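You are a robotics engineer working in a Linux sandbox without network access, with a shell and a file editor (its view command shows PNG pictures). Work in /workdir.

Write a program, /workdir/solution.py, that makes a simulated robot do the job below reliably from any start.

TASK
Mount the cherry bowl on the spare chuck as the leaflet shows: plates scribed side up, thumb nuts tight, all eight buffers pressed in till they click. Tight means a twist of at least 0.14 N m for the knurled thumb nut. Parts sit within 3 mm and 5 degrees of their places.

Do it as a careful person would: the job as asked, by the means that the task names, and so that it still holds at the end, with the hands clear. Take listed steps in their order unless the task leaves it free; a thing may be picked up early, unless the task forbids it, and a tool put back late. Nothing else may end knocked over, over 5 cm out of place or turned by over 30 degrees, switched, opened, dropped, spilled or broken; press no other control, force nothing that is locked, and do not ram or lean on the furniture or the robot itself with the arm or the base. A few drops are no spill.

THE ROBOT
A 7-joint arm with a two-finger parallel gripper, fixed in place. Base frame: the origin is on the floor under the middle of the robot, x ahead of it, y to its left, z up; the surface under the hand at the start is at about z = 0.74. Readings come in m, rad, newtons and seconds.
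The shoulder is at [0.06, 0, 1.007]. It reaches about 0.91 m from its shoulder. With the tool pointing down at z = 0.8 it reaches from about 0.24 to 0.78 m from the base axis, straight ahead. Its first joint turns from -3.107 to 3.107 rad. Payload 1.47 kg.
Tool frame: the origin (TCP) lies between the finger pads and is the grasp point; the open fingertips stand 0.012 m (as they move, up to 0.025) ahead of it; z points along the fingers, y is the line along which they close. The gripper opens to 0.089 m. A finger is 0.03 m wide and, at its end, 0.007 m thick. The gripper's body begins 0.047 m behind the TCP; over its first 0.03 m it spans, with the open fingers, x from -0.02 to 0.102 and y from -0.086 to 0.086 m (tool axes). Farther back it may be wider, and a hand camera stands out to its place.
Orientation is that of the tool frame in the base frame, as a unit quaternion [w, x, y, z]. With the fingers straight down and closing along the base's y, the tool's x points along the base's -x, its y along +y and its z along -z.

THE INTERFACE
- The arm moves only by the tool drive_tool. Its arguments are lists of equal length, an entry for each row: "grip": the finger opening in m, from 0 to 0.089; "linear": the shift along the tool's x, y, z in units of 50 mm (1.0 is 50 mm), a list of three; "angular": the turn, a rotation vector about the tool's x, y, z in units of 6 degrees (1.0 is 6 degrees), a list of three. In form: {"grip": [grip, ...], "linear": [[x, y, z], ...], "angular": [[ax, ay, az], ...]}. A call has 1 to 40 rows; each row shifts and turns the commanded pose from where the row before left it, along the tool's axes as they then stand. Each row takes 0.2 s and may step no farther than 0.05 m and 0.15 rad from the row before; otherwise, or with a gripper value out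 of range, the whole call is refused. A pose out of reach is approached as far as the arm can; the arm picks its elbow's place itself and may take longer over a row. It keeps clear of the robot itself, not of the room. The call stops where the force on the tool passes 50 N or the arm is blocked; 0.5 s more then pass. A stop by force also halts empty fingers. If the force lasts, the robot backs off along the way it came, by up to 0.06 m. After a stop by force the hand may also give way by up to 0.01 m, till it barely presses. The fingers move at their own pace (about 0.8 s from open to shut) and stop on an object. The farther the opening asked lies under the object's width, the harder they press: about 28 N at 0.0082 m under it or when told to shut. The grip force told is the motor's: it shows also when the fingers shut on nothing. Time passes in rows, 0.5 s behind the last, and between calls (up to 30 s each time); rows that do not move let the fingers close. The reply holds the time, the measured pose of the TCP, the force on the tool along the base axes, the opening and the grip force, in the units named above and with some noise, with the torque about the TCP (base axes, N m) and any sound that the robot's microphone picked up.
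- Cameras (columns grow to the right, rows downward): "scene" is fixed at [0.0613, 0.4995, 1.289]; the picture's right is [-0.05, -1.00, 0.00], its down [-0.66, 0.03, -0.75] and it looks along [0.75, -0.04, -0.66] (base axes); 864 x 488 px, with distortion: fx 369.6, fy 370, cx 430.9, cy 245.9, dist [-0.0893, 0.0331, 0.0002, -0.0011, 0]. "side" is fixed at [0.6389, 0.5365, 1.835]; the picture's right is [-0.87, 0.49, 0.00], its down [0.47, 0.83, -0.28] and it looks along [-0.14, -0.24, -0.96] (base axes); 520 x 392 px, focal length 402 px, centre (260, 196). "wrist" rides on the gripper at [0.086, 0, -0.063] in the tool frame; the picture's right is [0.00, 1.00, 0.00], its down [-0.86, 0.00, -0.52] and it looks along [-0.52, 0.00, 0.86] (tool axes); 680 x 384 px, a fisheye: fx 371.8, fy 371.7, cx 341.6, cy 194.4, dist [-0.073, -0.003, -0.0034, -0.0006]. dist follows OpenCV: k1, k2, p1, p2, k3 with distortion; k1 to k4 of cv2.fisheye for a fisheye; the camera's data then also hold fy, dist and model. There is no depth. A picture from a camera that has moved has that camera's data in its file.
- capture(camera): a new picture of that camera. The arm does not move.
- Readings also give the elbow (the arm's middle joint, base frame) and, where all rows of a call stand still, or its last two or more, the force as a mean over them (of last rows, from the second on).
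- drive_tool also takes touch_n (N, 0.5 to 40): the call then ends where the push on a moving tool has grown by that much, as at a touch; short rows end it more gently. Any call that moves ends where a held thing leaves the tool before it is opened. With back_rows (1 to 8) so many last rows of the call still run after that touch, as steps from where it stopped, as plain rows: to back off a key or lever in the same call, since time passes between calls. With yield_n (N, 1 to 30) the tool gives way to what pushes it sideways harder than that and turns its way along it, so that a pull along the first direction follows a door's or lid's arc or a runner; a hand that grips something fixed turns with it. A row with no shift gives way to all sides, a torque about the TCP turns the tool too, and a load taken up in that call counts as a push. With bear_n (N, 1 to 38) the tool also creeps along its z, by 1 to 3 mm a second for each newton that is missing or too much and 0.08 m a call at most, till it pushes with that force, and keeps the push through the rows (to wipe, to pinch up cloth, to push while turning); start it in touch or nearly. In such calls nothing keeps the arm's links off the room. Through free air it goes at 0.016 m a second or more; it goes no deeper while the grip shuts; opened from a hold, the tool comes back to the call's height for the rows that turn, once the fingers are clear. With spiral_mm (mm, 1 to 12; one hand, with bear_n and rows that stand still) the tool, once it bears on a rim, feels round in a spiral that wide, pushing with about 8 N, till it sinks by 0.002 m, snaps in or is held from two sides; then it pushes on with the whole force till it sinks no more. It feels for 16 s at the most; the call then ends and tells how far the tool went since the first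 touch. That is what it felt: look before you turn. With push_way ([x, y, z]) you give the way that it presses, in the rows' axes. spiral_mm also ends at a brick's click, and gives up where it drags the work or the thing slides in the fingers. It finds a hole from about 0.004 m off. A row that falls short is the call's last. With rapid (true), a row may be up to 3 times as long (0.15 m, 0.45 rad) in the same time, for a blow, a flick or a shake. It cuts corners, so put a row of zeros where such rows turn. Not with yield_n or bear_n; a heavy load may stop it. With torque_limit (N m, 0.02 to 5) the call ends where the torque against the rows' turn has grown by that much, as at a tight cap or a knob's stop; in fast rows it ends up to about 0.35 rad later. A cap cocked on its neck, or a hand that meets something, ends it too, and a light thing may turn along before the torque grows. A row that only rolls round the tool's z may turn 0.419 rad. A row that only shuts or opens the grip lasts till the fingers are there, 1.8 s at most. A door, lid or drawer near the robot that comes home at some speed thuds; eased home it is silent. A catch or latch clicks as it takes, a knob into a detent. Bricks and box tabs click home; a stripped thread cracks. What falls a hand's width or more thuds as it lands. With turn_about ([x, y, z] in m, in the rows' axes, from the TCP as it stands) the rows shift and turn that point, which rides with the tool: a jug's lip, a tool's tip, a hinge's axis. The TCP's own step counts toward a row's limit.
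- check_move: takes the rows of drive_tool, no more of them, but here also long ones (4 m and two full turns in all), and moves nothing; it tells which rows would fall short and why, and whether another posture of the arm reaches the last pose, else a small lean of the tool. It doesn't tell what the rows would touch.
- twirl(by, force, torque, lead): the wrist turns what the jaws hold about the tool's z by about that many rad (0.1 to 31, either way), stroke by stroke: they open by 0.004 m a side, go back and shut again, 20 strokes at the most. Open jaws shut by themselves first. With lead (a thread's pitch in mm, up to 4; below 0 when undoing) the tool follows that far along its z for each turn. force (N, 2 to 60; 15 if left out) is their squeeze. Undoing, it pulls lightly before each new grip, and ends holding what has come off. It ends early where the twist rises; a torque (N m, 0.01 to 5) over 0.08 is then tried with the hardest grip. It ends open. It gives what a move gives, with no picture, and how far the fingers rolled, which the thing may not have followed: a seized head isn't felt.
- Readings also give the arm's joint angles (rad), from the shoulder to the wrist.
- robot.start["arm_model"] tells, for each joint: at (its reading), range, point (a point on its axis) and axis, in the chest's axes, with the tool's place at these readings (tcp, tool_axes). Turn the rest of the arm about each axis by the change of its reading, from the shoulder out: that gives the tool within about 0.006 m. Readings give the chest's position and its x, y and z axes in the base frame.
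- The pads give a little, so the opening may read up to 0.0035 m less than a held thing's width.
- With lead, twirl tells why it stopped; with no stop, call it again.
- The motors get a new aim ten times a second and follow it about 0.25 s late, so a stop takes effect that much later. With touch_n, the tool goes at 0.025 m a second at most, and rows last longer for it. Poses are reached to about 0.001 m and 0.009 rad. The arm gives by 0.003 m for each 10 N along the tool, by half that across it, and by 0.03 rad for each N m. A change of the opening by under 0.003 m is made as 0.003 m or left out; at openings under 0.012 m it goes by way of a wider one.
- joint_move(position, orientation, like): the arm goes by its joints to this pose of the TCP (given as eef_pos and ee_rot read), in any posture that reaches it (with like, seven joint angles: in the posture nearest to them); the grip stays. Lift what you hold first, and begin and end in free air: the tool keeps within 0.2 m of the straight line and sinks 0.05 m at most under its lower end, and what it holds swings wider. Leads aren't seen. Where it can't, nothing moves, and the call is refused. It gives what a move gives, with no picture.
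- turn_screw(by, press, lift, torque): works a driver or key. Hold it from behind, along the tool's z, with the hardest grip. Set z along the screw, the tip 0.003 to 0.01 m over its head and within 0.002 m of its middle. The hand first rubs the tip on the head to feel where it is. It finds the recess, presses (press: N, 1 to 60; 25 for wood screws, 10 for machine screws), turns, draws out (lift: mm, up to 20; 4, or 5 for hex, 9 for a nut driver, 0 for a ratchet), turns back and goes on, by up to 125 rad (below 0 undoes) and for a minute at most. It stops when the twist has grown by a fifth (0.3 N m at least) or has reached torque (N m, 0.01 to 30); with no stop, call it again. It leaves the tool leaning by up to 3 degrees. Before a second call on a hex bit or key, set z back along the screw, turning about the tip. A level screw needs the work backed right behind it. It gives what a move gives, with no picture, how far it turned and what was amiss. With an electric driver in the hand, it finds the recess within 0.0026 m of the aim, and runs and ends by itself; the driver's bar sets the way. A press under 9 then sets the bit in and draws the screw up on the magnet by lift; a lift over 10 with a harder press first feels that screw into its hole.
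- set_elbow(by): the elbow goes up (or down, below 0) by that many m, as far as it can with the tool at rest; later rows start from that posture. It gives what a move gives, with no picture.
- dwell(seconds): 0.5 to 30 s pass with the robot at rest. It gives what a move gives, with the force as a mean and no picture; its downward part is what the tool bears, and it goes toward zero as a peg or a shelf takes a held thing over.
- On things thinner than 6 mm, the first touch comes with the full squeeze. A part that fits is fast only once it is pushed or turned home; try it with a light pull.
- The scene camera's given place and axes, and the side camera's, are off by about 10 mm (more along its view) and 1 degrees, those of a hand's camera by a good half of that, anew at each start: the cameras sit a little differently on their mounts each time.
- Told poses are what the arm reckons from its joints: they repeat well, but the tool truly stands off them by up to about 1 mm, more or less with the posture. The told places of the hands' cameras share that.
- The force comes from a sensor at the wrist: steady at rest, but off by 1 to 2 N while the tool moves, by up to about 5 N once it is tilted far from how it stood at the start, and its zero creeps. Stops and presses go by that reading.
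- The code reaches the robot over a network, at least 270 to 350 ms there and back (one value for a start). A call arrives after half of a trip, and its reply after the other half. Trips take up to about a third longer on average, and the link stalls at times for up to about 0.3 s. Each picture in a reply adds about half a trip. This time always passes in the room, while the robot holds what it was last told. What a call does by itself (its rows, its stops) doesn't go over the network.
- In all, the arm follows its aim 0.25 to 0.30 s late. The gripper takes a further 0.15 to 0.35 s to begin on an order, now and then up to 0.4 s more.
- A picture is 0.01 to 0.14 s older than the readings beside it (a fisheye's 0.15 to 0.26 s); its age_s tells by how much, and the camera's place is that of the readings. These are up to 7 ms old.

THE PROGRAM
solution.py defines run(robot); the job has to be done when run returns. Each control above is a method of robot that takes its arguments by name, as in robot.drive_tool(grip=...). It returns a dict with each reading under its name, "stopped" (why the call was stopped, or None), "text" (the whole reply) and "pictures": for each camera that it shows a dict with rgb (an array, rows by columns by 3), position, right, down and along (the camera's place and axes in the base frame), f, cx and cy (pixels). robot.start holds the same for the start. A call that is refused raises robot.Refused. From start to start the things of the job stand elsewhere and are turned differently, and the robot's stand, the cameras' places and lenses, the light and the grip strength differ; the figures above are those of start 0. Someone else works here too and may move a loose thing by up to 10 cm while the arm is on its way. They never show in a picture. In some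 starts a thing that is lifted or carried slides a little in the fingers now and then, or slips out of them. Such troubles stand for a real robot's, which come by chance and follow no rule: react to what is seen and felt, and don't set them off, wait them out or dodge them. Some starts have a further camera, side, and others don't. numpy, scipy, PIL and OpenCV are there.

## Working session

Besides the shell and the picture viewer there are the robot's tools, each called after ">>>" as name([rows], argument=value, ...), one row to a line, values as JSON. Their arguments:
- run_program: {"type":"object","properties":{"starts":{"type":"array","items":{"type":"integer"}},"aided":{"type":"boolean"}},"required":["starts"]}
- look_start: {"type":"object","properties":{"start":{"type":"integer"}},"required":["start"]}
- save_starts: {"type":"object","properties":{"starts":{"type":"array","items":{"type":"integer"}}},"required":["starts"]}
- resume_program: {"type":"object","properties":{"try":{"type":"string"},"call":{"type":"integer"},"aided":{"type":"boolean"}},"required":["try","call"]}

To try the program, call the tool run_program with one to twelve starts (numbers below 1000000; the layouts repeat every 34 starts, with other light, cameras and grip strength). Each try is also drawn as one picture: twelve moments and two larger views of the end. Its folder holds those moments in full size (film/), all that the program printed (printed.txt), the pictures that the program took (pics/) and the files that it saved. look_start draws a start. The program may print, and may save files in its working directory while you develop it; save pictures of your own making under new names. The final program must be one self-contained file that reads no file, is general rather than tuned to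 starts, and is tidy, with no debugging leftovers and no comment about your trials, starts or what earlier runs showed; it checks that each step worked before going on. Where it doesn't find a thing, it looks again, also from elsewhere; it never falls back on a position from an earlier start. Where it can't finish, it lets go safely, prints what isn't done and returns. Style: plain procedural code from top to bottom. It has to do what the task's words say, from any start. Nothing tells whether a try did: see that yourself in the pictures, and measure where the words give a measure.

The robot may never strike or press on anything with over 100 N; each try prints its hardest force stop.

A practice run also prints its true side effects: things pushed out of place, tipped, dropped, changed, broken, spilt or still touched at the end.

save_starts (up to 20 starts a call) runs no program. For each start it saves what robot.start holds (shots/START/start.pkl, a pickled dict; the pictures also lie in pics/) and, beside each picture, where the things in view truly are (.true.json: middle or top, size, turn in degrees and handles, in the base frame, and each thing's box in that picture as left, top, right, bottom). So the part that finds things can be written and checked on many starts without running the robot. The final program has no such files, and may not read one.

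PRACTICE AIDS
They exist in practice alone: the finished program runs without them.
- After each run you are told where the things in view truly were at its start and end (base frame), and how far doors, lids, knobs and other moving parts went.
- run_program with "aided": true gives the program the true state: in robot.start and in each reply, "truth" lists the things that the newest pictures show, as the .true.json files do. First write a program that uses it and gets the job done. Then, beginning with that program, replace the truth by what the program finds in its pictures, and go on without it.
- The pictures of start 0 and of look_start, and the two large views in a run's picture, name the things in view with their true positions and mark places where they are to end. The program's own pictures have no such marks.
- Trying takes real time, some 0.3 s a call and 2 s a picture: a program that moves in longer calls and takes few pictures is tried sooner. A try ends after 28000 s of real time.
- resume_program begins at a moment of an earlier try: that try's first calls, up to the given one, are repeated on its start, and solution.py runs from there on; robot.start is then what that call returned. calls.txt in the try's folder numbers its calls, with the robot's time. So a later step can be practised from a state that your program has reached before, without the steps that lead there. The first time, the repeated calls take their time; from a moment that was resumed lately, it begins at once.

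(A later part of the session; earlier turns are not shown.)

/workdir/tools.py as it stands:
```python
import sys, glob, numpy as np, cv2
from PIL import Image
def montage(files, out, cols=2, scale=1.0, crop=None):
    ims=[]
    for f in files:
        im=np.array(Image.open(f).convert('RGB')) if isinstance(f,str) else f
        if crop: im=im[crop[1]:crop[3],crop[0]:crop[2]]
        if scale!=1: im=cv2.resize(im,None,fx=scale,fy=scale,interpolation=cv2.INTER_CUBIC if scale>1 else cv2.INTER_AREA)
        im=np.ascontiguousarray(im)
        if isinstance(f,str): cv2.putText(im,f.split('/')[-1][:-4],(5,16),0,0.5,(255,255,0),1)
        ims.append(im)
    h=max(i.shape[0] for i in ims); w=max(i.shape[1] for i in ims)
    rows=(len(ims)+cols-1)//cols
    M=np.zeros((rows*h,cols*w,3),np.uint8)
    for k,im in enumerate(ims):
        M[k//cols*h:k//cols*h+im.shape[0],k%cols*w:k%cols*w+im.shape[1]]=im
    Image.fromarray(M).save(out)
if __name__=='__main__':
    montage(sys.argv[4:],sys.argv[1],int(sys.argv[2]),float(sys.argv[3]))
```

```bash
cd /workdir && ls -la . parts dev && cat build.sh && cat parts/10_base.py parts/15_parts.py parts/20_arm.py
```

```text
.:
total 68
drwxr-xr-x  9 agent agent  4096 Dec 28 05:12 .
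drwxr-xr-x 22 root  root   4096 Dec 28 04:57 ..
-rwxr-xr-x  1 agent agent   249 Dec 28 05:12 build.sh
drwxr-xr-x  2 agent agent  4096 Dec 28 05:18 dev
drwxr-xr-x  2 agent agent  4096 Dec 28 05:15 parts
drwxr-xr-x  2 agent agent  4096 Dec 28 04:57 pics
drwxr-xr-x  9 agent agent  4096 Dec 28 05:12 runs
drwxr-xr-x 36 agent agent  4096 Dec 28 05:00 shots
-rw-r--r--  1 agent agent 23022 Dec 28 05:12 solution.py
drwxr-xr-x  3 agent agent  4096 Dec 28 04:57 start0
drwxr-xr-x  2 agent agent  4096 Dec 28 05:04 tmp
-rw-r--r--  1 agent agent   937 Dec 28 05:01 tools.py

dev:
total 56
drwxr-xr-x 2 agent agent 4096 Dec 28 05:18 .
drwxr-xr-x 9 agent agent 4096 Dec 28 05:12 ..
-rw-r--r-- 1 agent agent  962 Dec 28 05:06 cam.py
-rw-r--r-- 1 agent agent 5144 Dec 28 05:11 chucks.pkl
-rw-r--r-- 1 agent agent  857 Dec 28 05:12 e1.py
-rw-r--r-- 1 agent agent 1922 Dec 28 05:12 hooks.py
-rw-r--r-- 1 agent agent 1707 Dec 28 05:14 load.py
-rw-r--r-- 1 agent agent 1178 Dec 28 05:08 stats.py
-rw-r--r-- 1 agent agent 1782 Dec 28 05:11 t1.py
-rw-r--r-- 1 agent agent 2416 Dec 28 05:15 t2.py
-rw-r--r-- 1 agent agent 2052 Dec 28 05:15 t3.py
-rw-r--r-- 1 agent agent 2664 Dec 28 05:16 t4.py
-rw-r--r-- 1 agent agent 1399 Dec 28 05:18 t5.py

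parts:
total 56
drwxr-xr-x 2 agent agent 4096 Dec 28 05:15 .
drwxr-xr-x 9 agent agent 4096 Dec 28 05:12 ..
-rw-r--r-- 1 agent agent 1694 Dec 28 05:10 10_base.py
-rw-r--r-- 1 agent agent 2034 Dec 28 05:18 15_parts.py
-rw-r--r-- 1 agent agent 2231 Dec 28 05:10 20_arm.py
-rw-r--r-- 1 agent agent 4223 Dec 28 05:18 25_clear.py
-rw-r--r-- 1 agent agent 3777 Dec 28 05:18 30_cam.py
-rw-r--r-- 1 agent agent 6918 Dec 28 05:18 35_fit.py
-rw-r--r-- 1 agent agent 5422 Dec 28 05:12 40_move.py
-rw-r--r-- 1 agent agent 6781 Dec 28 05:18 50_find.py
#!/bin/bash
# build.sh [experiment]: joins the parts into solution.py
cd /workdir
if [ -n "$1" ]; then cat parts/*.py dev/hooks.py $1 > solution.py; else cat parts/*.py > solution.py; fi
python3 -c "import ast;ast.parse(open('solution.py').read())"
"""Mounts the cherry bowl on the spare chuck: plates, thumb nuts, buffers, plug, bowl."""
import cv2
import numpy as np
from scipy.optimize import least_squares, minimize
from scipy.spatial.transform import Rotation

MM = 0.001
DEG = np.pi / 180
UP = np.array([0.0, 0.0, 1.0])
BENCH = 0.74
OPEN = 0.089

state = {}


class Failed(Exception):
    """A step could not be done."""


# ---------------------------------------------------------------- poses

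def pose(place=(0, 0, 0), turn=(0, 0, 0)):
    T = np.eye(4)
    T[:3, :3] = Rotation.from_rotvec(turn).as_matrix()
    T[:3, 3] = place
    return T


def flat(x, y, z, yaw=0.0):
    return pose((x, y, z), (0, 0, yaw))


def hand(place, yaw, tilt=0.0):
    """Tool pose with the camera's side toward yaw; a tilt above 0 lifts that side."""
    return flat(*place, yaw) @ pose(turn=(0, -tilt, 0)) @ pose(turn=(np.pi, 0, 0))


def moved(T, shift):
    T = T.copy()
    T[:3, 3] += shift
    return T


def apply(T, points):
    return np.asarray(points) @ T[:3, :3].T + T[:3, 3]


def inverse(T):
    return np.linalg.inv(T)


def turn_of(T):
    return Rotation.from_matrix(T[:3, :3]).as_rotvec()


def yaw_of(T):
    return np.arctan2(T[1, 0], T[0, 0])


def way(yaw):
    return np.array([np.cos(yaw), np.sin(yaw), 0.0])


def wrap(angle, period=2 * np.pi):
    return (angle + period / 2) % period - period / 2


def apart(a, b):
    return float(np.hypot(a[0] - b[0], a[1] - b[1]))


def between(A, B, share):
    T = A @ pose(turn=share * turn_of(inverse(A) @ B))
    T[:3, 3] = A[:3, 3] + share * (B[:3, 3] - A[:3, 3])
    return T


def grid(xs, ys, zs):
    return np.stack(np.meshgrid(xs, ys, zs), -1).reshape(-1, 3).astype(float)


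# ---------------------------------------------------------------- the parts' measures
# Frames, z up as mounted. Chuck: on its axis, level with the jaws' tops. Plate: under the middle of
# its arcs, x toward the outer arc. Buffer: at its shoulder. Leaflet: at its foot, x toward its back.
# The others: under their middles.

JAW_HEIGHT = 0.065
PLATE_INNER, PLATE_OUTER, PLATE_THICK = 0.028, 0.084, 0.012
STUD_RADIUS, DOWEL_RADIUS, BUFFER_RADIUS = 0.04, 0.06, 0.074
STUD_HEIGHT, PIN_LENGTH, SPIGOT_LENGTH = 0.021, 0.009, 0.01
LEAFLET_LEAN = 25 * DEG
COUNTS = {"plate": 4, "nut": 4, "buffer": 8, "plug": 1, "bowl": 1}

# Radius and height of the rings that make up each round part's outside.
PROFILES = {
    "nut": [(0.011, 0), (0.011, 0.014)],
    "buffer": [(0.009, 0), (0.009, 0.017), (0.0065, 0.022)],
    "plug": [(0.014, 0.012), (0.014, 0.07)],
    "bowl": [(0.064 * np.cos(a), 0.049 * np.sin(a)) for a in np.arange(0, 71, 10) * DEG],
}


def drum(radius, low, high, at=(0, 0)):
    return "drum", pose((at[0], at[1], (low + high) / 2)), (radius, radius, (high - low) / 2)


SOLIDS = {
    "plate": [("sector", *drum(PLATE_OUTER, 0, PLATE_THICK)[1:])],
    "nut": [drum(0.011, 0, 0.014)],
    "buffer": [drum(0.009, 0, 0.022), drum(0.003, -PIN_LENGTH, 0)],
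    "plug": [drum(0.014, 0.01, 0.07), drum(0.01, 0, 0.01)],
    "bowl": [drum(0.064, 0, 0.022), drum(0.057, 0, 0.033), drum(0.047, 0, 0.042), drum(0.034, 0, 0.046),
             drum(0.022, 0, 0.058)],
    "chuck": [drum(0.06, -0.065, -0.057), drum(0.048, -0.065, -0.006),
              ("box", pose((0, 0, -0.003)), (0.07, 0.016, 0.003)), ("box", pose((0, 0, -0.003)), (0.016, 0.07, 0.003))]
             + [drum(0.003, 0, STUD_HEIGHT, STUD_RADIUS * way(k * np.pi / 2)) for k in range(4)],
    "rack": [("box", pose((0, 0, 0.009)), (0.044, 0.094, 0.009))],
    "leaflet": [("box", pose(turn=(0, LEAFLET_LEAN, 0)) @ pose((0.08, 0, 0.135)), (0.082, 0.2, 0.135)),
                ("box", pose((0.11, 0, 0.05)), (0.06, 0.2, 0.05))],
    "column": [drum(0.09, 0, 0.34)],
}


# ---------------------------------------------------------------- the arm's kinematics

def arm_frames(q):
    """Joint points, joint axes and tool poses for rows of joint angles."""
    model = state["model"]
    R = np.tile(np.eye(3), (len(q), 1, 1))
    t = np.tile(model["chest"], (len(q), 1))
    points, axes = [], []
    for k in range(7):
        points.append(R @ model["point"][k] + t)
        axes.append(R @ model["axis"][k])
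        R = R @ Rotation.from_rotvec(np.outer(q[:, k] - model["at"][k], model["axis"][k])).as_matrix()
        t = points[k] - R @ model["point"][k]
    T = np.tile(np.eye(4), (len(q), 1, 1))
    T[:, :3, :3] = R @ model["tool_axes"].T
    T[:, :3, 3] = R @ model["tcp"] + t
    return np.stack(points, 1), np.stack(axes, 1), T


def bearing(place):
    shoulder = state["model"]["point"][0]
    return np.arctan2(place[..., 1] - shoulder[1], place[..., 0] - shoulder[0])


def postures(goals):
    """Elbow-up joint angles for tool poses, and how much room the joints have there (below 0: none)."""
    goals = np.asarray(goals)
    q = np.tile([0.0, 0.3, 0.0, 1.8, 0.0, 1.1, 0.0], (len(goals), 1))
    q[:, 0] = bearing(goals[:, :3, 3])
    weight = np.array([1, 1, 0.3, 1, 1, 1, 0])
    for _ in range(40):
        points, axes, T = arm_frames(q)
        z, z_goal = T[:, :3, 2], goals[:, :3, 2]
        miss = np.hstack([goals[:, :3, 3] - T[:, :3, 3], 0.3 * (z_goal - z)])
        J = np.concatenate([np.cross(axes, T[:, None, :3, 3] - points), 0.3 * np.cross(axes, z[:, None])], 2)
        J = J * weight[:, None]
        pull = np.linalg.solve(J.transpose(0, 2, 1) @ J + 2e-4 * np.eye(6), miss[..., None])
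        step = (J @ pull)[..., 0] * weight
        q += step / np.maximum(1, np.abs(step).max(1, keepdims=True) / 0.25)
        q[:, 3] = np.minimum(q[:, 3], 3.1)
    x_goal = goals[:, :3, 0]
    q[:, 6] = np.arctan2((x_goal * T[:, :3, 1]).sum(1), (x_goal * T[:, :3, 0]).sum(1))
    stretch = np.linalg.norm(points[:, 5] - points[:, 1], axis=1)
    room = np.min([2.9 - np.abs(q[:, 6]), 2.2 - np.abs(q[:, 4]), 3.0 - q[:, 3], q[:, 5] - 0.12,
                   2.6 - q[:, 5], 10 * (0.6465 - stretch)], 0)
    return q, np.where(np.linalg.norm(miss, axis=1) < 1 * MM, room, -1.0)
```

```bash
cd /workdir && cat parts/25_clear.py parts/30_cam.py parts/35_fit.py
```

```text
# ---------------------------------------------------------------- clearance

def solids(thing):
    """A thing's simple solids: shape, pose and half sizes."""
    return [(shape, thing["T"] @ T, half) for shape, T, half in SOLIDS[thing["kind"]]]


def obstacles(*ignored):
    return [solid for thing in state["things"] if not any(thing is other for other in ignored)
            for solid in solids(thing)]


def distances(points, obstacle_list):
    """Signed distance from each point to the nearest solid."""
    nearest = np.full(len(points), 1.0)
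    low, high = points.min(0) - 0.1, points.max(0) + 0.1
    for shape, T, half in obstacle_list:
        size = np.linalg.norm(half)
        if np.any(T[:3, 3] + size < low) or np.any(T[:3, 3] - size > high):
            continue
        local = (points - T[:3, 3]) @ T[:3, :3]
        over = np.abs(local) - half
        if shape != "box":
            radius = np.hypot(local[:, 0], local[:, 1])
            over[:, 0], over[:, 1] = radius - half[0], -1
            if shape == "sector":
                over[:, 1] = np.maximum(PLATE_INNER - radius, (np.abs(local[:, 1]) - local[:, 0]) / np.sqrt(2))
        nearest = np.minimum(nearest, np.linalg.norm(np.maximum(over, 0), axis=1) + np.minimum(over.max(1), 0))
    return nearest


def finger_points(gap):
    tip, inner = tip_reach(gap), gap / 2
    across = np.linspace(-0.016, 0.016, 7)
    one = np.vstack([grid(across, inner + np.array([0, 0.007]), tip - np.array([0, 0.005, 0.01, 0.02, 0.03, 0.04])),
                     grid(across[::2], [inner + 0.014], tip - np.array([0.012, 0.024])),
                     grid(across[::3], [inner + 0.019], tip - np.array([0.036, 0.046])),
                     grid(across[::3], inner + np.array([0.028, 0.04]), tip - np.array([0.053, 0.068]))])
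    return np.vstack([one, one * [1, -1, 1]])


def body_points():
    palm = [grid(np.linspace(-x, x, 4), np.linspace(-y, y, 7), [z])
            for x, y, z in ((0.02, 0.04, -0.047), (0.026, 0.048, -0.067), (0.031, 0.05, -0.09),
                            (0.035, 0.048, -0.115), (0.038, 0.04, -0.14))]
    camera = [grid([x], [-0.02, 0, 0.02], [z]) for x, z in ((0.096, -0.056), (0.076, -0.068), (0.104, -0.07),
              (0.112, -0.085), (0.09, -0.1), (0.07, -0.105), (0.055, -0.115))]
    return np.vstack(palm + camera + [grid([-0.056, -0.043], [-0.02, 0, 0.02], [-0.078, -0.1, -0.12])])


def hand_points(gap):
    """Points on the hand and on what it holds, in the tool frame."""
    points = [finger_points(gap), body_points()]
    if state["held"]:
        points.append(apply(state["held"]["in_hand"], outline_points(state["held"]["kind"])))
    return np.vstack(points)


def outline_points(kind):
    """Points on the upper and lower edges of a part's solids, in its own frame."""
    points = []
    for shape, T, half in SOLIDS[kind]:
        angles = np.linspace(-45, 45, 13) * DEG if shape == "sector" else np.arange(16) * np.pi / 8
        for radius in (PLATE_INNER, 0.055, half[0]) if shape == "sector" else half[:1]:
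            points += [T[:3, 3] + radius * way(a) + z * UP for a in angles for z in (-half[2], half[2])]
    return np.array(points)


def arm_clearance(q, obstacle_list):
    """Least distance from the wrist and forearm to the bench and the solids, for rows of joint angles."""
    points, axes, T = arm_frames(q)
    balls = np.stack([T[:, :3, 3] - d * T[:, :3, 2] for d in (0.165, 0.2, 0.235, 0.27)]
                     + [points[:, 5] - d * axes[:, 4] for d in (0, 0.05, 0.1, 0.15)], 1)
    room = np.minimum(distances(balls.reshape(-1, 3), obstacle_list).reshape(len(q), -1), balls[..., 2] - BENCH)
    return (room - [0.042, 0.045, 0.055, 0.055, 0.065, 0.055, 0.05, 0.05]).min(1)


def hand_clearance(poses, gap, obstacle_list):
    """Least distance from the hand to the solids, for each pose."""
    local = hand_points(gap)
    points = np.concatenate([apply(T, local) for T in poses])
    return distances(points, obstacle_list).reshape(len(poses), -1).min(1)


def lifted(T, height, gap):
    """The pose raised till no point of the hand is under this height above the bench."""
    return moved(T, max(0, BENCH + height - apply(T, hand_points(gap))[:, 2].min()) * UP)


# ---------------------------------------------------------------- the wrist camera

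def camera_pose(view, mount=None):
    return view["tool"] @ (state["mount"] if mount is None else mount)


def project(view, points, mount=None):
    """Pixels of points given in the base frame."""
    camera = camera_pose(view, mount)
    X = (points - camera[:3, 3]) @ camera[:3, :3]
    radius = np.hypot(X[..., 0], X[..., 1]) + 1e-12
    angle = np.minimum(np.arctan2(radius, X[..., 2]), 1.4)
    scale = angle * np.polyval([*view["dist"][::-1], 1], angle ** 2) / radius
    return np.stack([view["f"] * X[..., 0] * scale + view["cx"], view["fy"] * X[..., 1] * scale + view["cy"]], -1)


def rays(view, pixels, mount=None):
    """Unit directions, in the base frame, of the sight lines through pixels."""
    xy = (np.asarray(pixels, float) - [view["cx"], view["cy"]]) / [view["f"], view["fy"]]
    bent = np.linalg.norm(xy, axis=-1, keepdims=True) + 1e-12
    angle = bent
    for _ in range(12):
        angle = bent / np.polyval([*view["dist"][::-1], 1], np.minimum(angle, 1.4) ** 2)
    return np.concatenate([xy / bent * np.sin(angle), np.cos(angle)], -1) @ camera_pose(view, mount)[:3, :3].T


def on_level(view, pixels, z):
    """Where the sight lines through pixels meet the height z."""
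    eye, ray = camera_pose(view)[:3, 3], rays(view, pixels)
    return eye + ray * (z - eye[2]) / np.minimum(ray[..., 2:], -0.05)


def sample(image, pixels):
    pixels = np.asarray(pixels, np.float32)
    rows = pixels.reshape(-1, 1, 2) if pixels.ndim == 2 else pixels
    values = cv2.remap(image, rows, None, cv2.INTER_LINEAR)
    return values.reshape(pixels.shape[:-1] + image.shape[2:])


def make_view(picture, tool, gap):
    """A picture with its maps. For telling colours apart: light (log brightness), red and blue (log ratios
    to green), all 0 on the bench. For finding edges: r, g, warm, yellow. Free: where no finger is."""
    view = {key: picture[key] for key in ("rgb", "f", "fy", "cx", "cy", "dist")}
    view["tool"] = tool
    rgb = picture["rgb"].astype(np.float32)
    log = np.log(cv2.GaussianBlur(rgb, (0, 0), 0.7) + 6)
    red, blue = log[..., 0] - log[..., 1], log[..., 2] - log[..., 1]
    bench = (red < -0.27) & (blue > -0.15) & (rgb[..., 1] > 50)
    if bench.sum() > 5000:
        state["bench_colour"] = [np.median(m[bench]) for m in (red, blue, log.mean(2))]
    red0, blue0, light0 = state.get("bench_colour", (-0.4, 0.03, 4.8))
    r, g, b = cv2.split(cv2.GaussianBlur(rgb, (0, 0), 0.7) / np.float32(np.exp(light0)))
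    view.update(red=red - red0, blue=blue - blue0, light=log.mean(2) - light0, r=r, g=g, warm=r - g,
                yellow=(r + g) / 2 - b)
    free = np.ones(red.shape, np.uint8)
    for side in (-1, 1):
        finger = grid([-0.019, 0.019], side * (gap / 2 + np.array([0, 0.013])), [-0.04, tip_reach(gap) + 0.002])
        knuckle = grid([-0.019, 0.019], side * (gap / 2 + np.array([0, 0.04])), [-0.04, tip_reach(gap) - 0.04])
        for box in (finger, knuckle):
            cv2.fillConvexPoly(free, cv2.convexHull(project(view, apply(tool, box)).astype(np.int32)), 0)
    rows, columns = np.indices(red.shape)
    free[np.hypot(columns - view["cx"], rows - view["cy"]) > 335] = 0
    free[[0, -1]] = free[:, [0, -1]] = 0
    view["free"] = free.astype(np.float32)
    return view


def tip_reach(gap):
    """How far the fingertips stand ahead of the TCP at this opening."""
    return np.sqrt(0.055 ** 2 - (gap / 2 - 0.009) ** 2) - 0.0298


def plan_view(view, T, half, step):
    """Pixels of a square patch in the plane of T; rows run along its y, columns along its x."""
    line = np.arange(-half, half + step / 2, step)
    x, y = np.meshgrid(line, line)
    return project(view, apply(T, np.stack([x, y, 0 * x], -1)))


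# ---------------------------------------------------------------- fitting outlines to pictures
# An outline is three arrays: points, the edge's direction at each, and the way to its brighter side.

def circle(x, y, z, radius, brighter_outside, start=0.0, end=2 * np.pi, count=20):
    angles = start + (np.arange(count) + 0.5) / count * (end - start)
    out = np.stack([np.cos(angles), np.sin(angles), 0 * angles], 1)
    return np.stack([[x, y, z] + radius * out, np.cross(UP, out), out if brighter_outside else -out])


def line(a, b, brighter, count=10):
    a, b = np.array(a, float), np.array(b, float)
    points = a + np.outer((np.arange(count) + 0.5) / count, b - a)
    return np.stack([points, np.tile((b - a) / np.linalg.norm(b - a), (count, 1)), np.tile(brighter, (count, 1))])


def placed(T, outline):
    return np.stack([apply(T, outline[0]), outline[1] @ T[:3, :3].T, outline[2] @ T[:3, :3].T])


def silhouette(view, T, profile, count=48):
    """The outline, in its own frame, of a round part as the camera sees it; brighter inside."""
    points = np.array([r * way(a) + z * UP for r, z in profile for a in np.arange(48) * np.pi / 24])
    sight = apply(T, points) - camera_pose(view)[:3, 3]
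    across = np.linalg.svd(sight.mean(0)[None])[2]
    image = sight @ across[1:].T / np.abs(sight @ across[:1].T)
    order = cv2.convexHull((1000 * image).astype(np.float32), returnPoints=False)[:, 0]
    order = np.append(order, order[0])
    length = np.append(0, np.cumsum(np.linalg.norm(np.diff(image[order], axis=0), axis=1)))
    spaced = np.stack([np.interp(np.arange(count) / count * length[-1], length, c) for c in points[order].T], 1)
    along = np.roll(spaced, -1, 0) - np.roll(spaced, 1, 0)
    inward = spaced.mean(0) - spaced
    return np.stack([spaced] + [v / np.linalg.norm(v, axis=1, keepdims=True) for v in (along, inward)])


def chuck_outline(view, T):
    """The jaws against what lies under them: lower edges on the sides that face the camera, else upper ones."""
    edges = []
    for k in range(4):
        jaw = flat(0, 0, 0, k * np.pi / 2)
        eye = apply(inverse(T @ jaw), camera_pose(view)[:3, 3])
        for a, b, out, count in (((0.07, -0.014), (0.07, 0.014), (1, 0, 0), 8),
                                 ((0.018, -0.013), (0.018, 0.013), (-1, 0, 0), 6),
                                 ((0.022, 0.016), (0.068, 0.016), (0, 1, 0), 12),
                                 ((0.022, -0.016), (0.068, -0.016), (0, -1, 0), 12)):
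            z = -0.0063 if np.dot(eye[:2] - a, out[:2]) > 0 else 0
            edges.append(placed(jaw, line((*a, z), (*b, z), out, count)))
    return np.concatenate(edges, 1)


def plate_holes():
    """The holes' middles on a plate's top: for the stud, the dowel and the two buffers."""
    return np.array([STUD_RADIUS * way(0), DOWEL_RADIUS * way(0), BUFFER_RADIUS * way(22.5 * DEG),
                     BUFFER_RADIUS * way(-22.5 * DEG)]) + PLATE_THICK * UP


def plate_outline():
    edges = [circle(0, 0, PLATE_THICK, PLATE_OUTER + 0.0002, False, -43 * DEG, 43 * DEG, 24),
             circle(0, 0, PLATE_THICK, PLATE_INNER - 0.0002, True, -38 * DEG, 38 * DEG, 8)]
    for side in (-45 * DEG, 45 * DEG):
        start = 0.0005 * way(-side) + PLATE_THICK * UP
        edges.append(line(start + 0.03 * way(side), start + 0.08 * way(side), way(-side)))
    return np.concatenate(edges + [circle(*hole, 0.0037, True, count=16) for hole in plate_holes()], 1)


def part_outline(kind, view, T):
    """A part's outline in its own frame, and the map that shows it best."""
    if kind == "plate":
        return plate_outline(), "r"
    if kind == "nut":
        return np.concatenate([circle(0, 0, 0.014, 0.0109, False, count=24), circle(0, 0, 0.014, 0.0032, True)], 1), "yellow"
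    return silhouette(view, T, PROFILES[kind]), "red" if kind == "plug" else "warm"


def find_edges(view, outline, image, reach, least, mount=None):
    """For each point of an outline: the pixel of the nearest strong edge, its normal, and whether there is one."""
    pixels = project(view, outline[0], mount)
    along = project(view, outline[0] + 1e-4 * outline[1], mount) - pixels
    normal = along[:, ::-1] * [1, -1] / (np.linalg.norm(along, axis=1, keepdims=True) + 1e-12)
    normal *= np.sign((normal * (project(view, outline[0] + 1e-4 * outline[2], mount) - pixels)).sum(1))[:, None]
    offsets = np.arange(-reach - 1.5, reach + 1.51, 0.5)
    profile = sample(image, pixels[:, None] + offsets[:, None] * normal[:, None])
    slope, offsets = profile[:, 4:] - profile[:, :-4], offsets[2:-2]
    peak = (slope * np.exp(-0.5 * (offsets / reach) ** 2))[:, 1:-1].argmax(1) + 1
    rows = np.arange(len(peak))
    for _ in range(2):
        peak = np.clip(peak + np.argmax([slope[rows, peak + k] for k in (-1, 0, 1)], 0) - 1, 1, len(offsets) - 2)
    before, top, after = (slope[rows, peak + k] for k in (-1, 0, 1))
    shift = offsets[peak] + 0.25 * np.clip((after - before) / np.maximum(2 * top - before - after, 1e-6), -1, 1)
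    found = pixels + shift[:, None] * normal
    in_sight = sample(view["free"], found) > 0.99
    return found, normal, in_sight & (top > least) & (top >= before) & (top >= after), in_sight


def fit(views, model, guess, spread, channel, reaches=(6, 3, 2), least=0.08):
    """Fits model(values, view) -> (outline, mount) to the views. Returns the values, and the share of
    the outline in sight that an edge confirms."""
    values, guess, spread = np.array(guess, float), np.array(guess, float), np.array(spread, float)
    for reach in reaches:
        edges = []
        for view in views:
            outline, mount = model(values, view)
            edges.append(find_edges(view, outline, view[channel], reach, least, mount))

        def errors(x):
            parts = []
            for view, (found, normal, good, _) in zip(views, edges):
                outline, mount = model(x, view)
                parts.append(((project(view, outline[0], mount) - found) * normal).sum(1)[good])
            return np.concatenate(parts + [0.3 * (x - guess) / spread])

        result = least_squares(errors, values, x_scale=spread, loss="cauchy", f_scale=reach / 5, max_nfev=15)
        values = result.x
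    in_sight = sum(edge[3].sum() for edge in edges)
    total = sum(len(edge[3]) for edge in edges)
    return values, (np.abs(result.fun[:-len(values)]) < 0.8).sum() / max(in_sight, 0.4 * total)


def fit_part(view, kind, T, spread, reaches=(6, 3, 2)):
    """Refines a part's pose. Spread: how far it may be off along and about the axes of a frame, by default
    the base's; the part turns about its own origin."""
    def shifted(x):
        return moved(pose(turn=x[3:]) @ moved(T, -T[:3, 3]), T[:3, 3] + x[:3])

    outline, channel = part_outline(kind, view, T)
    x, score = fit([view], lambda x, _: (placed(shifted(x), outline), None), np.zeros(6), spread, channel, reaches)
    return shifted(x), score
```

```bash
cd /workdir && cat parts/40_move.py parts/50_find.py dev/hooks.py dev/load.py dev/e1.py
```

```text
# ---------------------------------------------------------------- moving

def read_pose(reading):
    return pose(reading["eef_pos"], Rotation.from_quat(np.roll(reading["ee_rot"], -1)).as_rotvec())


def tool():
    return read_pose(state["now"])


def drive(robot, poses, grip=None, step=0.04, rest=2, **options):
    """Takes the tool through the poses, then lets it rest for some rows. Returns why it was stopped, or None."""
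    if grip is not None:
        state["grip"] = float(grip)
    rows, last = [], tool()
    for goal in poses:
        change = inverse(last) @ goal
        count = int(np.ceil(max(np.linalg.norm(change[:3, 3]) / step, np.linalg.norm(turn_of(change)) / 0.14, 1e-9)))
        stages = [between(last, goal, k / count) for k in range(count + 1)]
        rows += [inverse(a) @ b for a, b in zip(stages, stages[1:])]
        last = goal
    rows += [np.eye(4)] * rest
    for part in np.array_split(rows, -(-len(rows) // 40)):
        state["now"] = robot.drive_tool(grip=[state["grip"]] * len(part),
                                        linear=[(row[:3, 3] / 0.05).tolist() for row in part],
                                        angular=[(turn_of(row) / (6 * DEG)).tolist() for row in part], **options)
        if state["now"]["stopped"]:
            break
    return state["now"]["stopped"]


def miss(goal):
    """How far the tool is from a pose, a turn counted at a lever of 50 mm."""
    change = inverse(tool()) @ goal
    return max(np.linalg.norm(change[:3, 3]), 0.05 * np.linalg.norm(turn_of(change)))


def settle(robot, goal, tolerance=0.35 * MM):
    for _ in range(4):
        if miss(goal) < tolerance or drive(robot, [goal]):
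            break


def swing(q_from, q_to, height, gap):
    """Tool poses and joint angles along a move by the joints, the hand kept above a height."""
    q = np.linspace(q_from, q_to, int(np.abs((q_to - q_from) * [5, 5, 1, 4, 1.5, 2, 1]).max() / 0.12) + 2)
    return [lifted(T, height, gap) for T in arm_frames(q)[2]], q


def travel(robot, goal, grip=None):
    """Goes up, across and down to a pose in free air, round what stands in the way."""
    gap = max(state["now"]["finger_gap"], grip or 0)
    solid_list = obstacles(state["held"])
    start = tool()
    for height, detour in ((0.115, False), (0.115, True), (0.2, False), (0.2, True), (0.29, False)):
        stops = [lifted(goal, height, gap)]
        if detour:
            side = bearing((start[:3, 3] + goal[:3, 3]) / 2)
            stops.insert(0, lifted(hand(state["model"]["point"][0] + 0.42 * way(side), side), height, gap))
        q_stops = np.vstack([state["now"]["joint angles"], postures(stops)[0]])
        legs = [swing(a, b, height, gap) for a, b in zip(q_stops, q_stops[1:])]
        route = [T for poses, _ in legs for T in poses[1:]][:-1] + [stops[-1]]
        if min(hand_clearance(route, gap, solid_list).min(),
               arm_clearance(np.vstack([q for _, q in legs]), solid_list).min()) > 0.008:
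            break
    else:
        raise Failed("no clear way for the arm")
    stopped = drive(robot, [lifted(start, height, gap)] + route + [goal], grip, rest=3)
    if stopped or miss(goal) > 4 * MM:
        raise Failed("the arm did not get to its goal (%s)" % stopped)


def choose(candidates, costs, gap, margin, solid_list=None):
    """Index of the best candidate, each a list of tool poses that must be in reach and clear; else None."""
    solid_list = obstacles(state["held"]) if solid_list is None else solid_list
    count = len(candidates[0])
    q, room = postures([T for poses in candidates for T in poses])
    q, room = q.reshape(-1, count, 7), room.reshape(-1, count).min(1)
    room[np.ptp(q, axis=1).max(1) > 1.5] = -1
    effort = np.abs(q[:, 0] - state["now"]["joint angles"]) @ [0.05, 0, 0, 0, 0.05, 0, 0.05]
    totals = np.array(costs) + effort + 2 * np.maximum(0.3 - room, 0)
    best, best_total = None, np.inf
    for k in np.argsort(totals):
        if totals[k] >= best_total:
            break
        if room[k] > 0:
            clear = min(hand_clearance(candidates[k], gap, solid_list).min(), arm_clearance(q[k], solid_list).min())
            total = totals[k] + 200 * max(margin + 5 * MM - clear, 0)
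            if clear > margin and total < best_total:
                best, best_total = k, total
    return best


def snap(robot):
    picture = robot.capture(camera="wrist")["pictures"]["wrist"]
    return make_view(picture, tool(), state["now"]["finger_gap"])


def look_at(robot, target, distance, yaw=None, tilts=(0, 15, 30, 45), ignored=None):
    """A picture of a point, from a side where nothing hides it (near yaw, if that is given)."""
    hiding = obstacles(state["held"], ignored)
    candidates, costs = [], []
    for tilt in tilts:
        for turn in np.arange(0, 360, 15) * DEG:
            T = hand((0, 0, 0), turn + (yaw or 0), tilt * DEG)
            eye = T @ state["mount"]
            sight = target - np.outer(np.linspace(0.02, distance, 25), eye[:3, 2])
            candidates.append([lifted(moved(T, sight[-1] - eye[:3, 3]), 0.085, OPEN)])
            costs.append(abs(tilt - 25) / 100 + 3 * (distances(sight, hiding).min() < 0.012)
                         + (0 if yaw is None else 2 * abs(wrap(turn))))
    best = choose(candidates, costs, OPEN, 0.015)
    if best is None:
        return None
    travel(robot, candidates[best][0], None if state["held"] else OPEN)
    return snap(robot)


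# ---------------------------------------------------------------- finding things in a picture

def colours(view, pixels=None):
    """Masks of the colours that tell the things apart, of the whole picture or at the given pixels."""
    free, red, blue, light = (view[key] if pixels is None else sample(view[key], pixels)
                              for key in ("free", "red", "blue", "light"))
    grey = (red > 0.2) & (red < 0.55) & (np.abs(blue) < 0.2)
    masks = {"bench": (red < 0.17) & (blue > -0.15), "grey": grey, "dark": grey & (light < -0.05),
             "pale": grey & (light > -0.2), "orange": red > 0.95, "brass": (blue < -0.55) & (red < 0.85),
             "cherry": (red > 0.66) & (red < 0.98) & (blue < -0.15) & (blue > -0.52),
             "wood": (red > 0.4) & (red < 0.72) & (blue < -0.22) & (blue > -0.6), "seen": free > 0.99}
    return {name: (mask & masks["seen"]).astype(np.float32) for name, mask in masks.items()}


def share(image, mask):
    """The image's mean under the mask, for each place of the mask."""
    return cv2.filter2D(image, -1, (mask / mask.sum()).astype(np.float32), borderType=cv2.BORDER_CONSTANT)


def patch(half, step, yaw=0.0):
    """Coordinates, along and across yaw, of the cells of a square mask."""
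    x, y = np.meshgrid(*2 * [np.arange(-round(half / step), round(half / step) + 1) * step])
    return x * np.cos(yaw) + y * np.sin(yaw), y * np.cos(yaw) - x * np.sin(yaw)


def level_map(view, height, step, half=0.4):
    """The picture's colours laid out on a level above the bench, and the place of each cell."""
    middle = on_level(view, [view["cx"], view["cy"]], BENCH + height)
    x, y = patch(half, step)
    places = middle + np.stack([x, y, 0 * x], -1)
    return colours(view, project(view, places)), places


def peaks(scores, yaws, places, least, spacing, most):
    """The best (score, pose) pairs from one score map for each yaw."""
    best, which, found = np.max(scores, 0), np.argmax(scores, 0), []
    while len(found) < most and best.max() > least:
        at = np.unravel_index(best.argmax(), best.shape)
        found.append((best[at], flat(*places[at], yaws[which[at]])))
        best[np.linalg.norm(places - places[at], axis=2) < spacing] = -9
    return found


def spot_chuck(view):
    """Score and rough pose of what looks most like the chuck's dark cross of jaws."""
    maps, places = level_map(view, JAW_HEIGHT, 2 * MM)
    r = np.hypot(*patch(0.09, 2 * MM))
    around = np.minimum(share(maps["bench"], (r > 0.072) & (r < 0.09)), 0.6) + share(maps["grey"], r < 0.04)
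    yaws, scores = np.arange(0, 90, 5) * DEG, []
    for yaw in yaws:
        across, along = np.sort(np.abs(patch(0.09, 2 * MM, yaw)), 0)
        jaws = (along > 0.019) & (along < 0.066) & (across < 0.014)
        gaps = ((across > 0.018) & (r < 0.07)) | ((along > 0.072) & (r < 0.085))
        scores.append(around + share(maps["dark"], jaws) - share(maps["dark"], gaps))
    return peaks(scores, yaws, places, -9, 0.1, 1)[0]


def guess_plates(view):
    maps, places = level_map(view, PLATE_THICK, 2.5 * MM)
    yaws, scores = np.arange(0, 360, 8) * DEG, []
    for yaw in yaws:
        x, y = patch(0.072, 2.5 * MM, yaw)
        r = np.hypot(x + 0.055, y)
        outside = np.max([r - PLATE_OUTER, PLATE_INNER - r, (np.abs(y) - x - 0.055) / np.sqrt(2)], 0)
        scores.append(share(maps["pale"], outside < 0) - share(maps["pale"], (outside > 0.002) & (outside < 0.012)))
    return [T @ pose((-0.055, 0, -PLATE_THICK)) for _, T in peaks(scores, yaws, places, 0.42, 0.04, 8)]


def guess_round(view, colour, height, radius, least, most):
    """Discs of one colour, on a level above the bench, with little of that colour round them."""
    maps, places = level_map(view, height, radius / 9)
    r = np.hypot(*patch(1.5 * radius, radius / 9)) / radius
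    score = share(maps[colour], r < 0.9) - 0.7 * share(maps[colour], (r > 1.15) & (r < 1.5))
    return [moved(T, -height * UP) for _, T in peaks([score], [0], places, least, 1.6 * radius, most)]


def lying(place, yaw):
    """Pose of a buffer on its side, with its rubber's middle over place and its top toward yaw."""
    return flat(place[0], place[1], BENCH + 0.009, yaw) @ pose((-0.011, 0, 0), (0, np.pi / 2, 0))


def guess_buffers(view):
    """Orange patches, each explained by the lying buffer whose rubber and pin cover it best."""
    masks = colours(view)
    orange = masks["orange"].copy()
    steel = masks["seen"] - np.maximum(masks["bench"], masks["orange"]) - masks["wood"] / 2
    rubber = np.array([r * way(a) + z * UP for r, z in PROFILES["buffer"] for a in np.arange(12) * np.pi / 6])
    pin = grid([-0.002, 0.002], [-0.002, 0.002], [-0.0085, -0.001])
    found = []
    for guess in guess_round(view, "orange", 0.009, 0.0105, 0.3, 14):
        middle = project(view, guess[:3, 3] + 0.009 * UP)
        size = int(0.036 * view["f"] / np.linalg.norm(guess[:3, 3] - camera_pose(view)[:3, 3]))
        corner = np.round(middle) - size
        window = [cv2.getRectSubPix(m, (2 * size + 1,) * 2, np.round(middle).tolist()) for m in (orange, steel)]
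        best = (0.35, None)
        for yaw in np.arange(0, 360, 10) * DEG:
            T = lying(guess[:3, 3], yaw)
            body, tip = (covered(project(view, apply(T, points)) - corner, window[0].shape) for points in (rubber, pin))
            rim = cv2.dilate(body, np.ones((size // 12 * 2 + 3,) * 2)) - body
            bare = tip * (1 - body)
            score = share(window[0], body) - 0.6 * share(window[0], rim)
            if bare.any():
                score += 0.3 * bare.sum() / tip.sum() * (share(window[1], bare) - 0.4)
            score[np.hypot(*patch(size, 1)) > size / 4.5] = 0
            _, top, _, at = cv2.minMaxLoc(score)
            if top > best[0]:
                best = (top, lying(on_level(view, middle + at - size, BENCH + 0.009), yaw))
        if best[1] is not None:
            found.append(best[1])
            orange *= 1 - covered(project(view, apply(best[1], rubber)), orange.shape)
    return found


def covered(pixels, shape):
    """Mask of the pixels' convex hull."""
    return cv2.fillConvexPoly(np.zeros(shape, np.float32), cv2.convexHull(np.int32(np.round(pixels * 16))), 1, shift=4)


def guesses(view, kind):
    if kind == "plate":
        return guess_plates(view)
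    if kind == "buffer":
        return guess_buffers(view)
    return guess_round(view, *{"nut": ("brass", 0.013, 0.011, 0.35, 8), "plug": ("dark", 0.07, 0.014, 0.6, 4),
                               "bowl": ("cherry", 0.015, 0.062, 0.5, 2)}[kind])


def middle_of(thing):
    return apply(thing["T"], {"plate": (0.055, 0, 0.006), "nut": (0, 0, 0.007), "buffer": (0, 0, 0.011),
                              "plug": (0, 0, 0.055), "bowl": (0, 0, 0.05)}[thing["kind"]])

import pickle as _pk, time as _time
_log = {"n": 0}
_snap0, _drive0 = snap, drive
def snap(robot, name=None):
    r = robot.capture(camera="wrist"); w = r["pictures"]["wrist"]
    _log["n"] += 1
    _pk.dump(dict(pic=w, tool=tool(), gap=state["now"]["finger_gap"], now={k: v for k, v in state["now"].items() if k != "pictures"}, truth=r.get("truth"), mount=state["mount"], things=state["things"], held=state["held"]), open("v%03d.pkl" % _log["n"], "wb"))
    LOG("snap", _log["n"])
    return make_view(w, tool(), state["now"]["finger_gap"])
def LOG(*a):
    with open("log.txt", "a") as f:
        print("%.0f" % state["now"]["time"], *[np.round(x, 4).tolist() if isinstance(x, (np.ndarray, float, np.floating)) else x for x in a], file=f)
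def drive(robot, poses, grip=None, step=0.04, rest=2, **o):
    s = _drive0(robot, poses, grip, step, rest, **o); r = state["now"]
    extra = [l for l in r["text"].split("\n") if not l.startswith(("time", "eef", "ee_", "contact", "moment", "finger_gap", "gripper", "joint", "elbow", "chest", "mean force"))]
    LOG("  drive", len(poses), o, r["eef_pos"], "err", (1000 * (tool()[:3, 3] - poses[-1][:3, 3])).round(1).tolist() if len(poses) else "", "F", r["contact_force"], "gap", r["finger_gap"], r["gripper_force"], "q", np.round(r["joint angles"], 1).tolist(), [e[:150] for e in extra] or "")
    return s
def begin(robot):
    s = robot.start
    am = s.get("arm_model") or _pk.load(open("/workdir/shots/0/start.pkl", "rb"))["arm_model"]
    state["model"] = {k: np.array(v, float) for k, v in am.items()}; state["model"]["chest"] = np.array(s["chest position"])
    w = s["pictures"]["wrist"]
    C = pose(w["position"], Rotation.from_matrix(np.array([w["right"], w["down"], w["along"]]).T).as_rotvec())
    state.update(now=s, things=[dict(kind="column", T=flat(0.06, 0, BENCH))], held=None, grip=OPEN, mount=inverse(read_pose(s)) @ C)
    return make_view(w, tool(), OPEN)
import pickle, glob, json, numpy as np, sys
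sys.path.insert(0,'/workdir')
import tools
np.set_printoptions(precision=4,suppress=True,linewidth=200)
exec(''.join(open(f).read() for f in sorted(glob.glob('/workdir/parts/*.py'))))
def told_camera(w):
    C=np.eye(4); C[:3,:3]=Rotation.from_matrix(np.array([w['right'],w['down'],w['along']]).T).as_matrix(); C[:3,3]=w['position']; return C
def read_pose(r):
    q=r['ee_rot']; return pose(r['eef_pos'],Rotation.from_quat(list(q[1:])+[q[0]]).as_rotvec())
def init(i):
    s=pickle.load(open(f'/workdir/shots/{i%34}/start.pkl','rb'))
    state.clear()
    state['model']={k:np.array(v,float) for k,v in s['arm_model'].items()}; state['model']['chest']=np.array(s['chest position'])
    state['mount']=inverse(read_pose(s))@told_camera(s['pictures']['wrist'])
    state['now']=s; state['things']=[]; state['held']=None; state['grip']=OPEN
    return s
def truth(i):
    T={}
    for c in ('scene','wrist','side'):
        for t in json.load(open(f'/workdir/shots/{i%34}/pics/000_{c}.true.json'))['things']:
            T[(t['name'],tuple(t['centre']))]=t
    return list(T.values())
def lv(run,n,keep=False):
    d=pickle.load(open(f'/workdir/runs/{run}/v{n:03d}.pkl','rb'))
    if not keep: state['mount']=d['mount']
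    v=make_view(d['pic'],d['tool'],d['gap']); v['d']=d; return v
def mont(run,ns,cols=3,scale=0.8,crop=None,out='/workdir/tmp/m.png'):
    ims=[]
    for n in ns:
        im=pickle.load(open(f'/workdir/runs/{run}/v{n:03d}.pkl','rb'))['pic']['rgb'].copy()
        if crop: im=np.ascontiguousarray(im[crop[1]:crop[3],crop[0]:crop[2]])
        cv2.putText(im,str(n),(5,20),0,0.6,(255,255,0),2); ims.append(im)
    tools.montage(ims,out,cols,scale)
def run(robot):
    v = begin(robot)
    sc, C = spot_chuck(v)
    az = np.arctan2(C[1, 3], C[0, 3]); yaw = az + wrap(yaw_of(C) - az, np.pi / 2)
    B = flat(C[0, 3], C[1, 3], BENCH, yaw)
    state["things"] += [dict(kind="chuck", T=C), dict(kind="leaflet", T=B @ flat(0.19, 0, 0)), dict(kind="rack", T=B @ flat(0.08, -0.225, 0))]
    az = bearing(C[:3, 3])
    for y in (0.33, 0.0, -0.3):
        for x in (-0.11, 0.13):
            look_at(robot, apply(B, [x, y, 0]), 0.33)
    for y, t, d in ((-140, 0, 0.17), (-70, 0, 0.22), (0, 0, 0.17), (0, 30, 0.2), (70, 0, 0.22), (140, 0, 0.17)):
        look_at(robot, apply(B, [0.08, -0.225, 0.02]), d, az + y * DEG, (t,))
    for y, t, d in ((140, 0, 0.17), (70, 0, 0.17), (0, 0, 0.17), (0, 30, 0.17), (-70, 0, 0.17), (-140, 0, 0.17)):
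        look_at(robot, C[:3, 3], d, az + y * DEG, (t,), state["things"][1])
```

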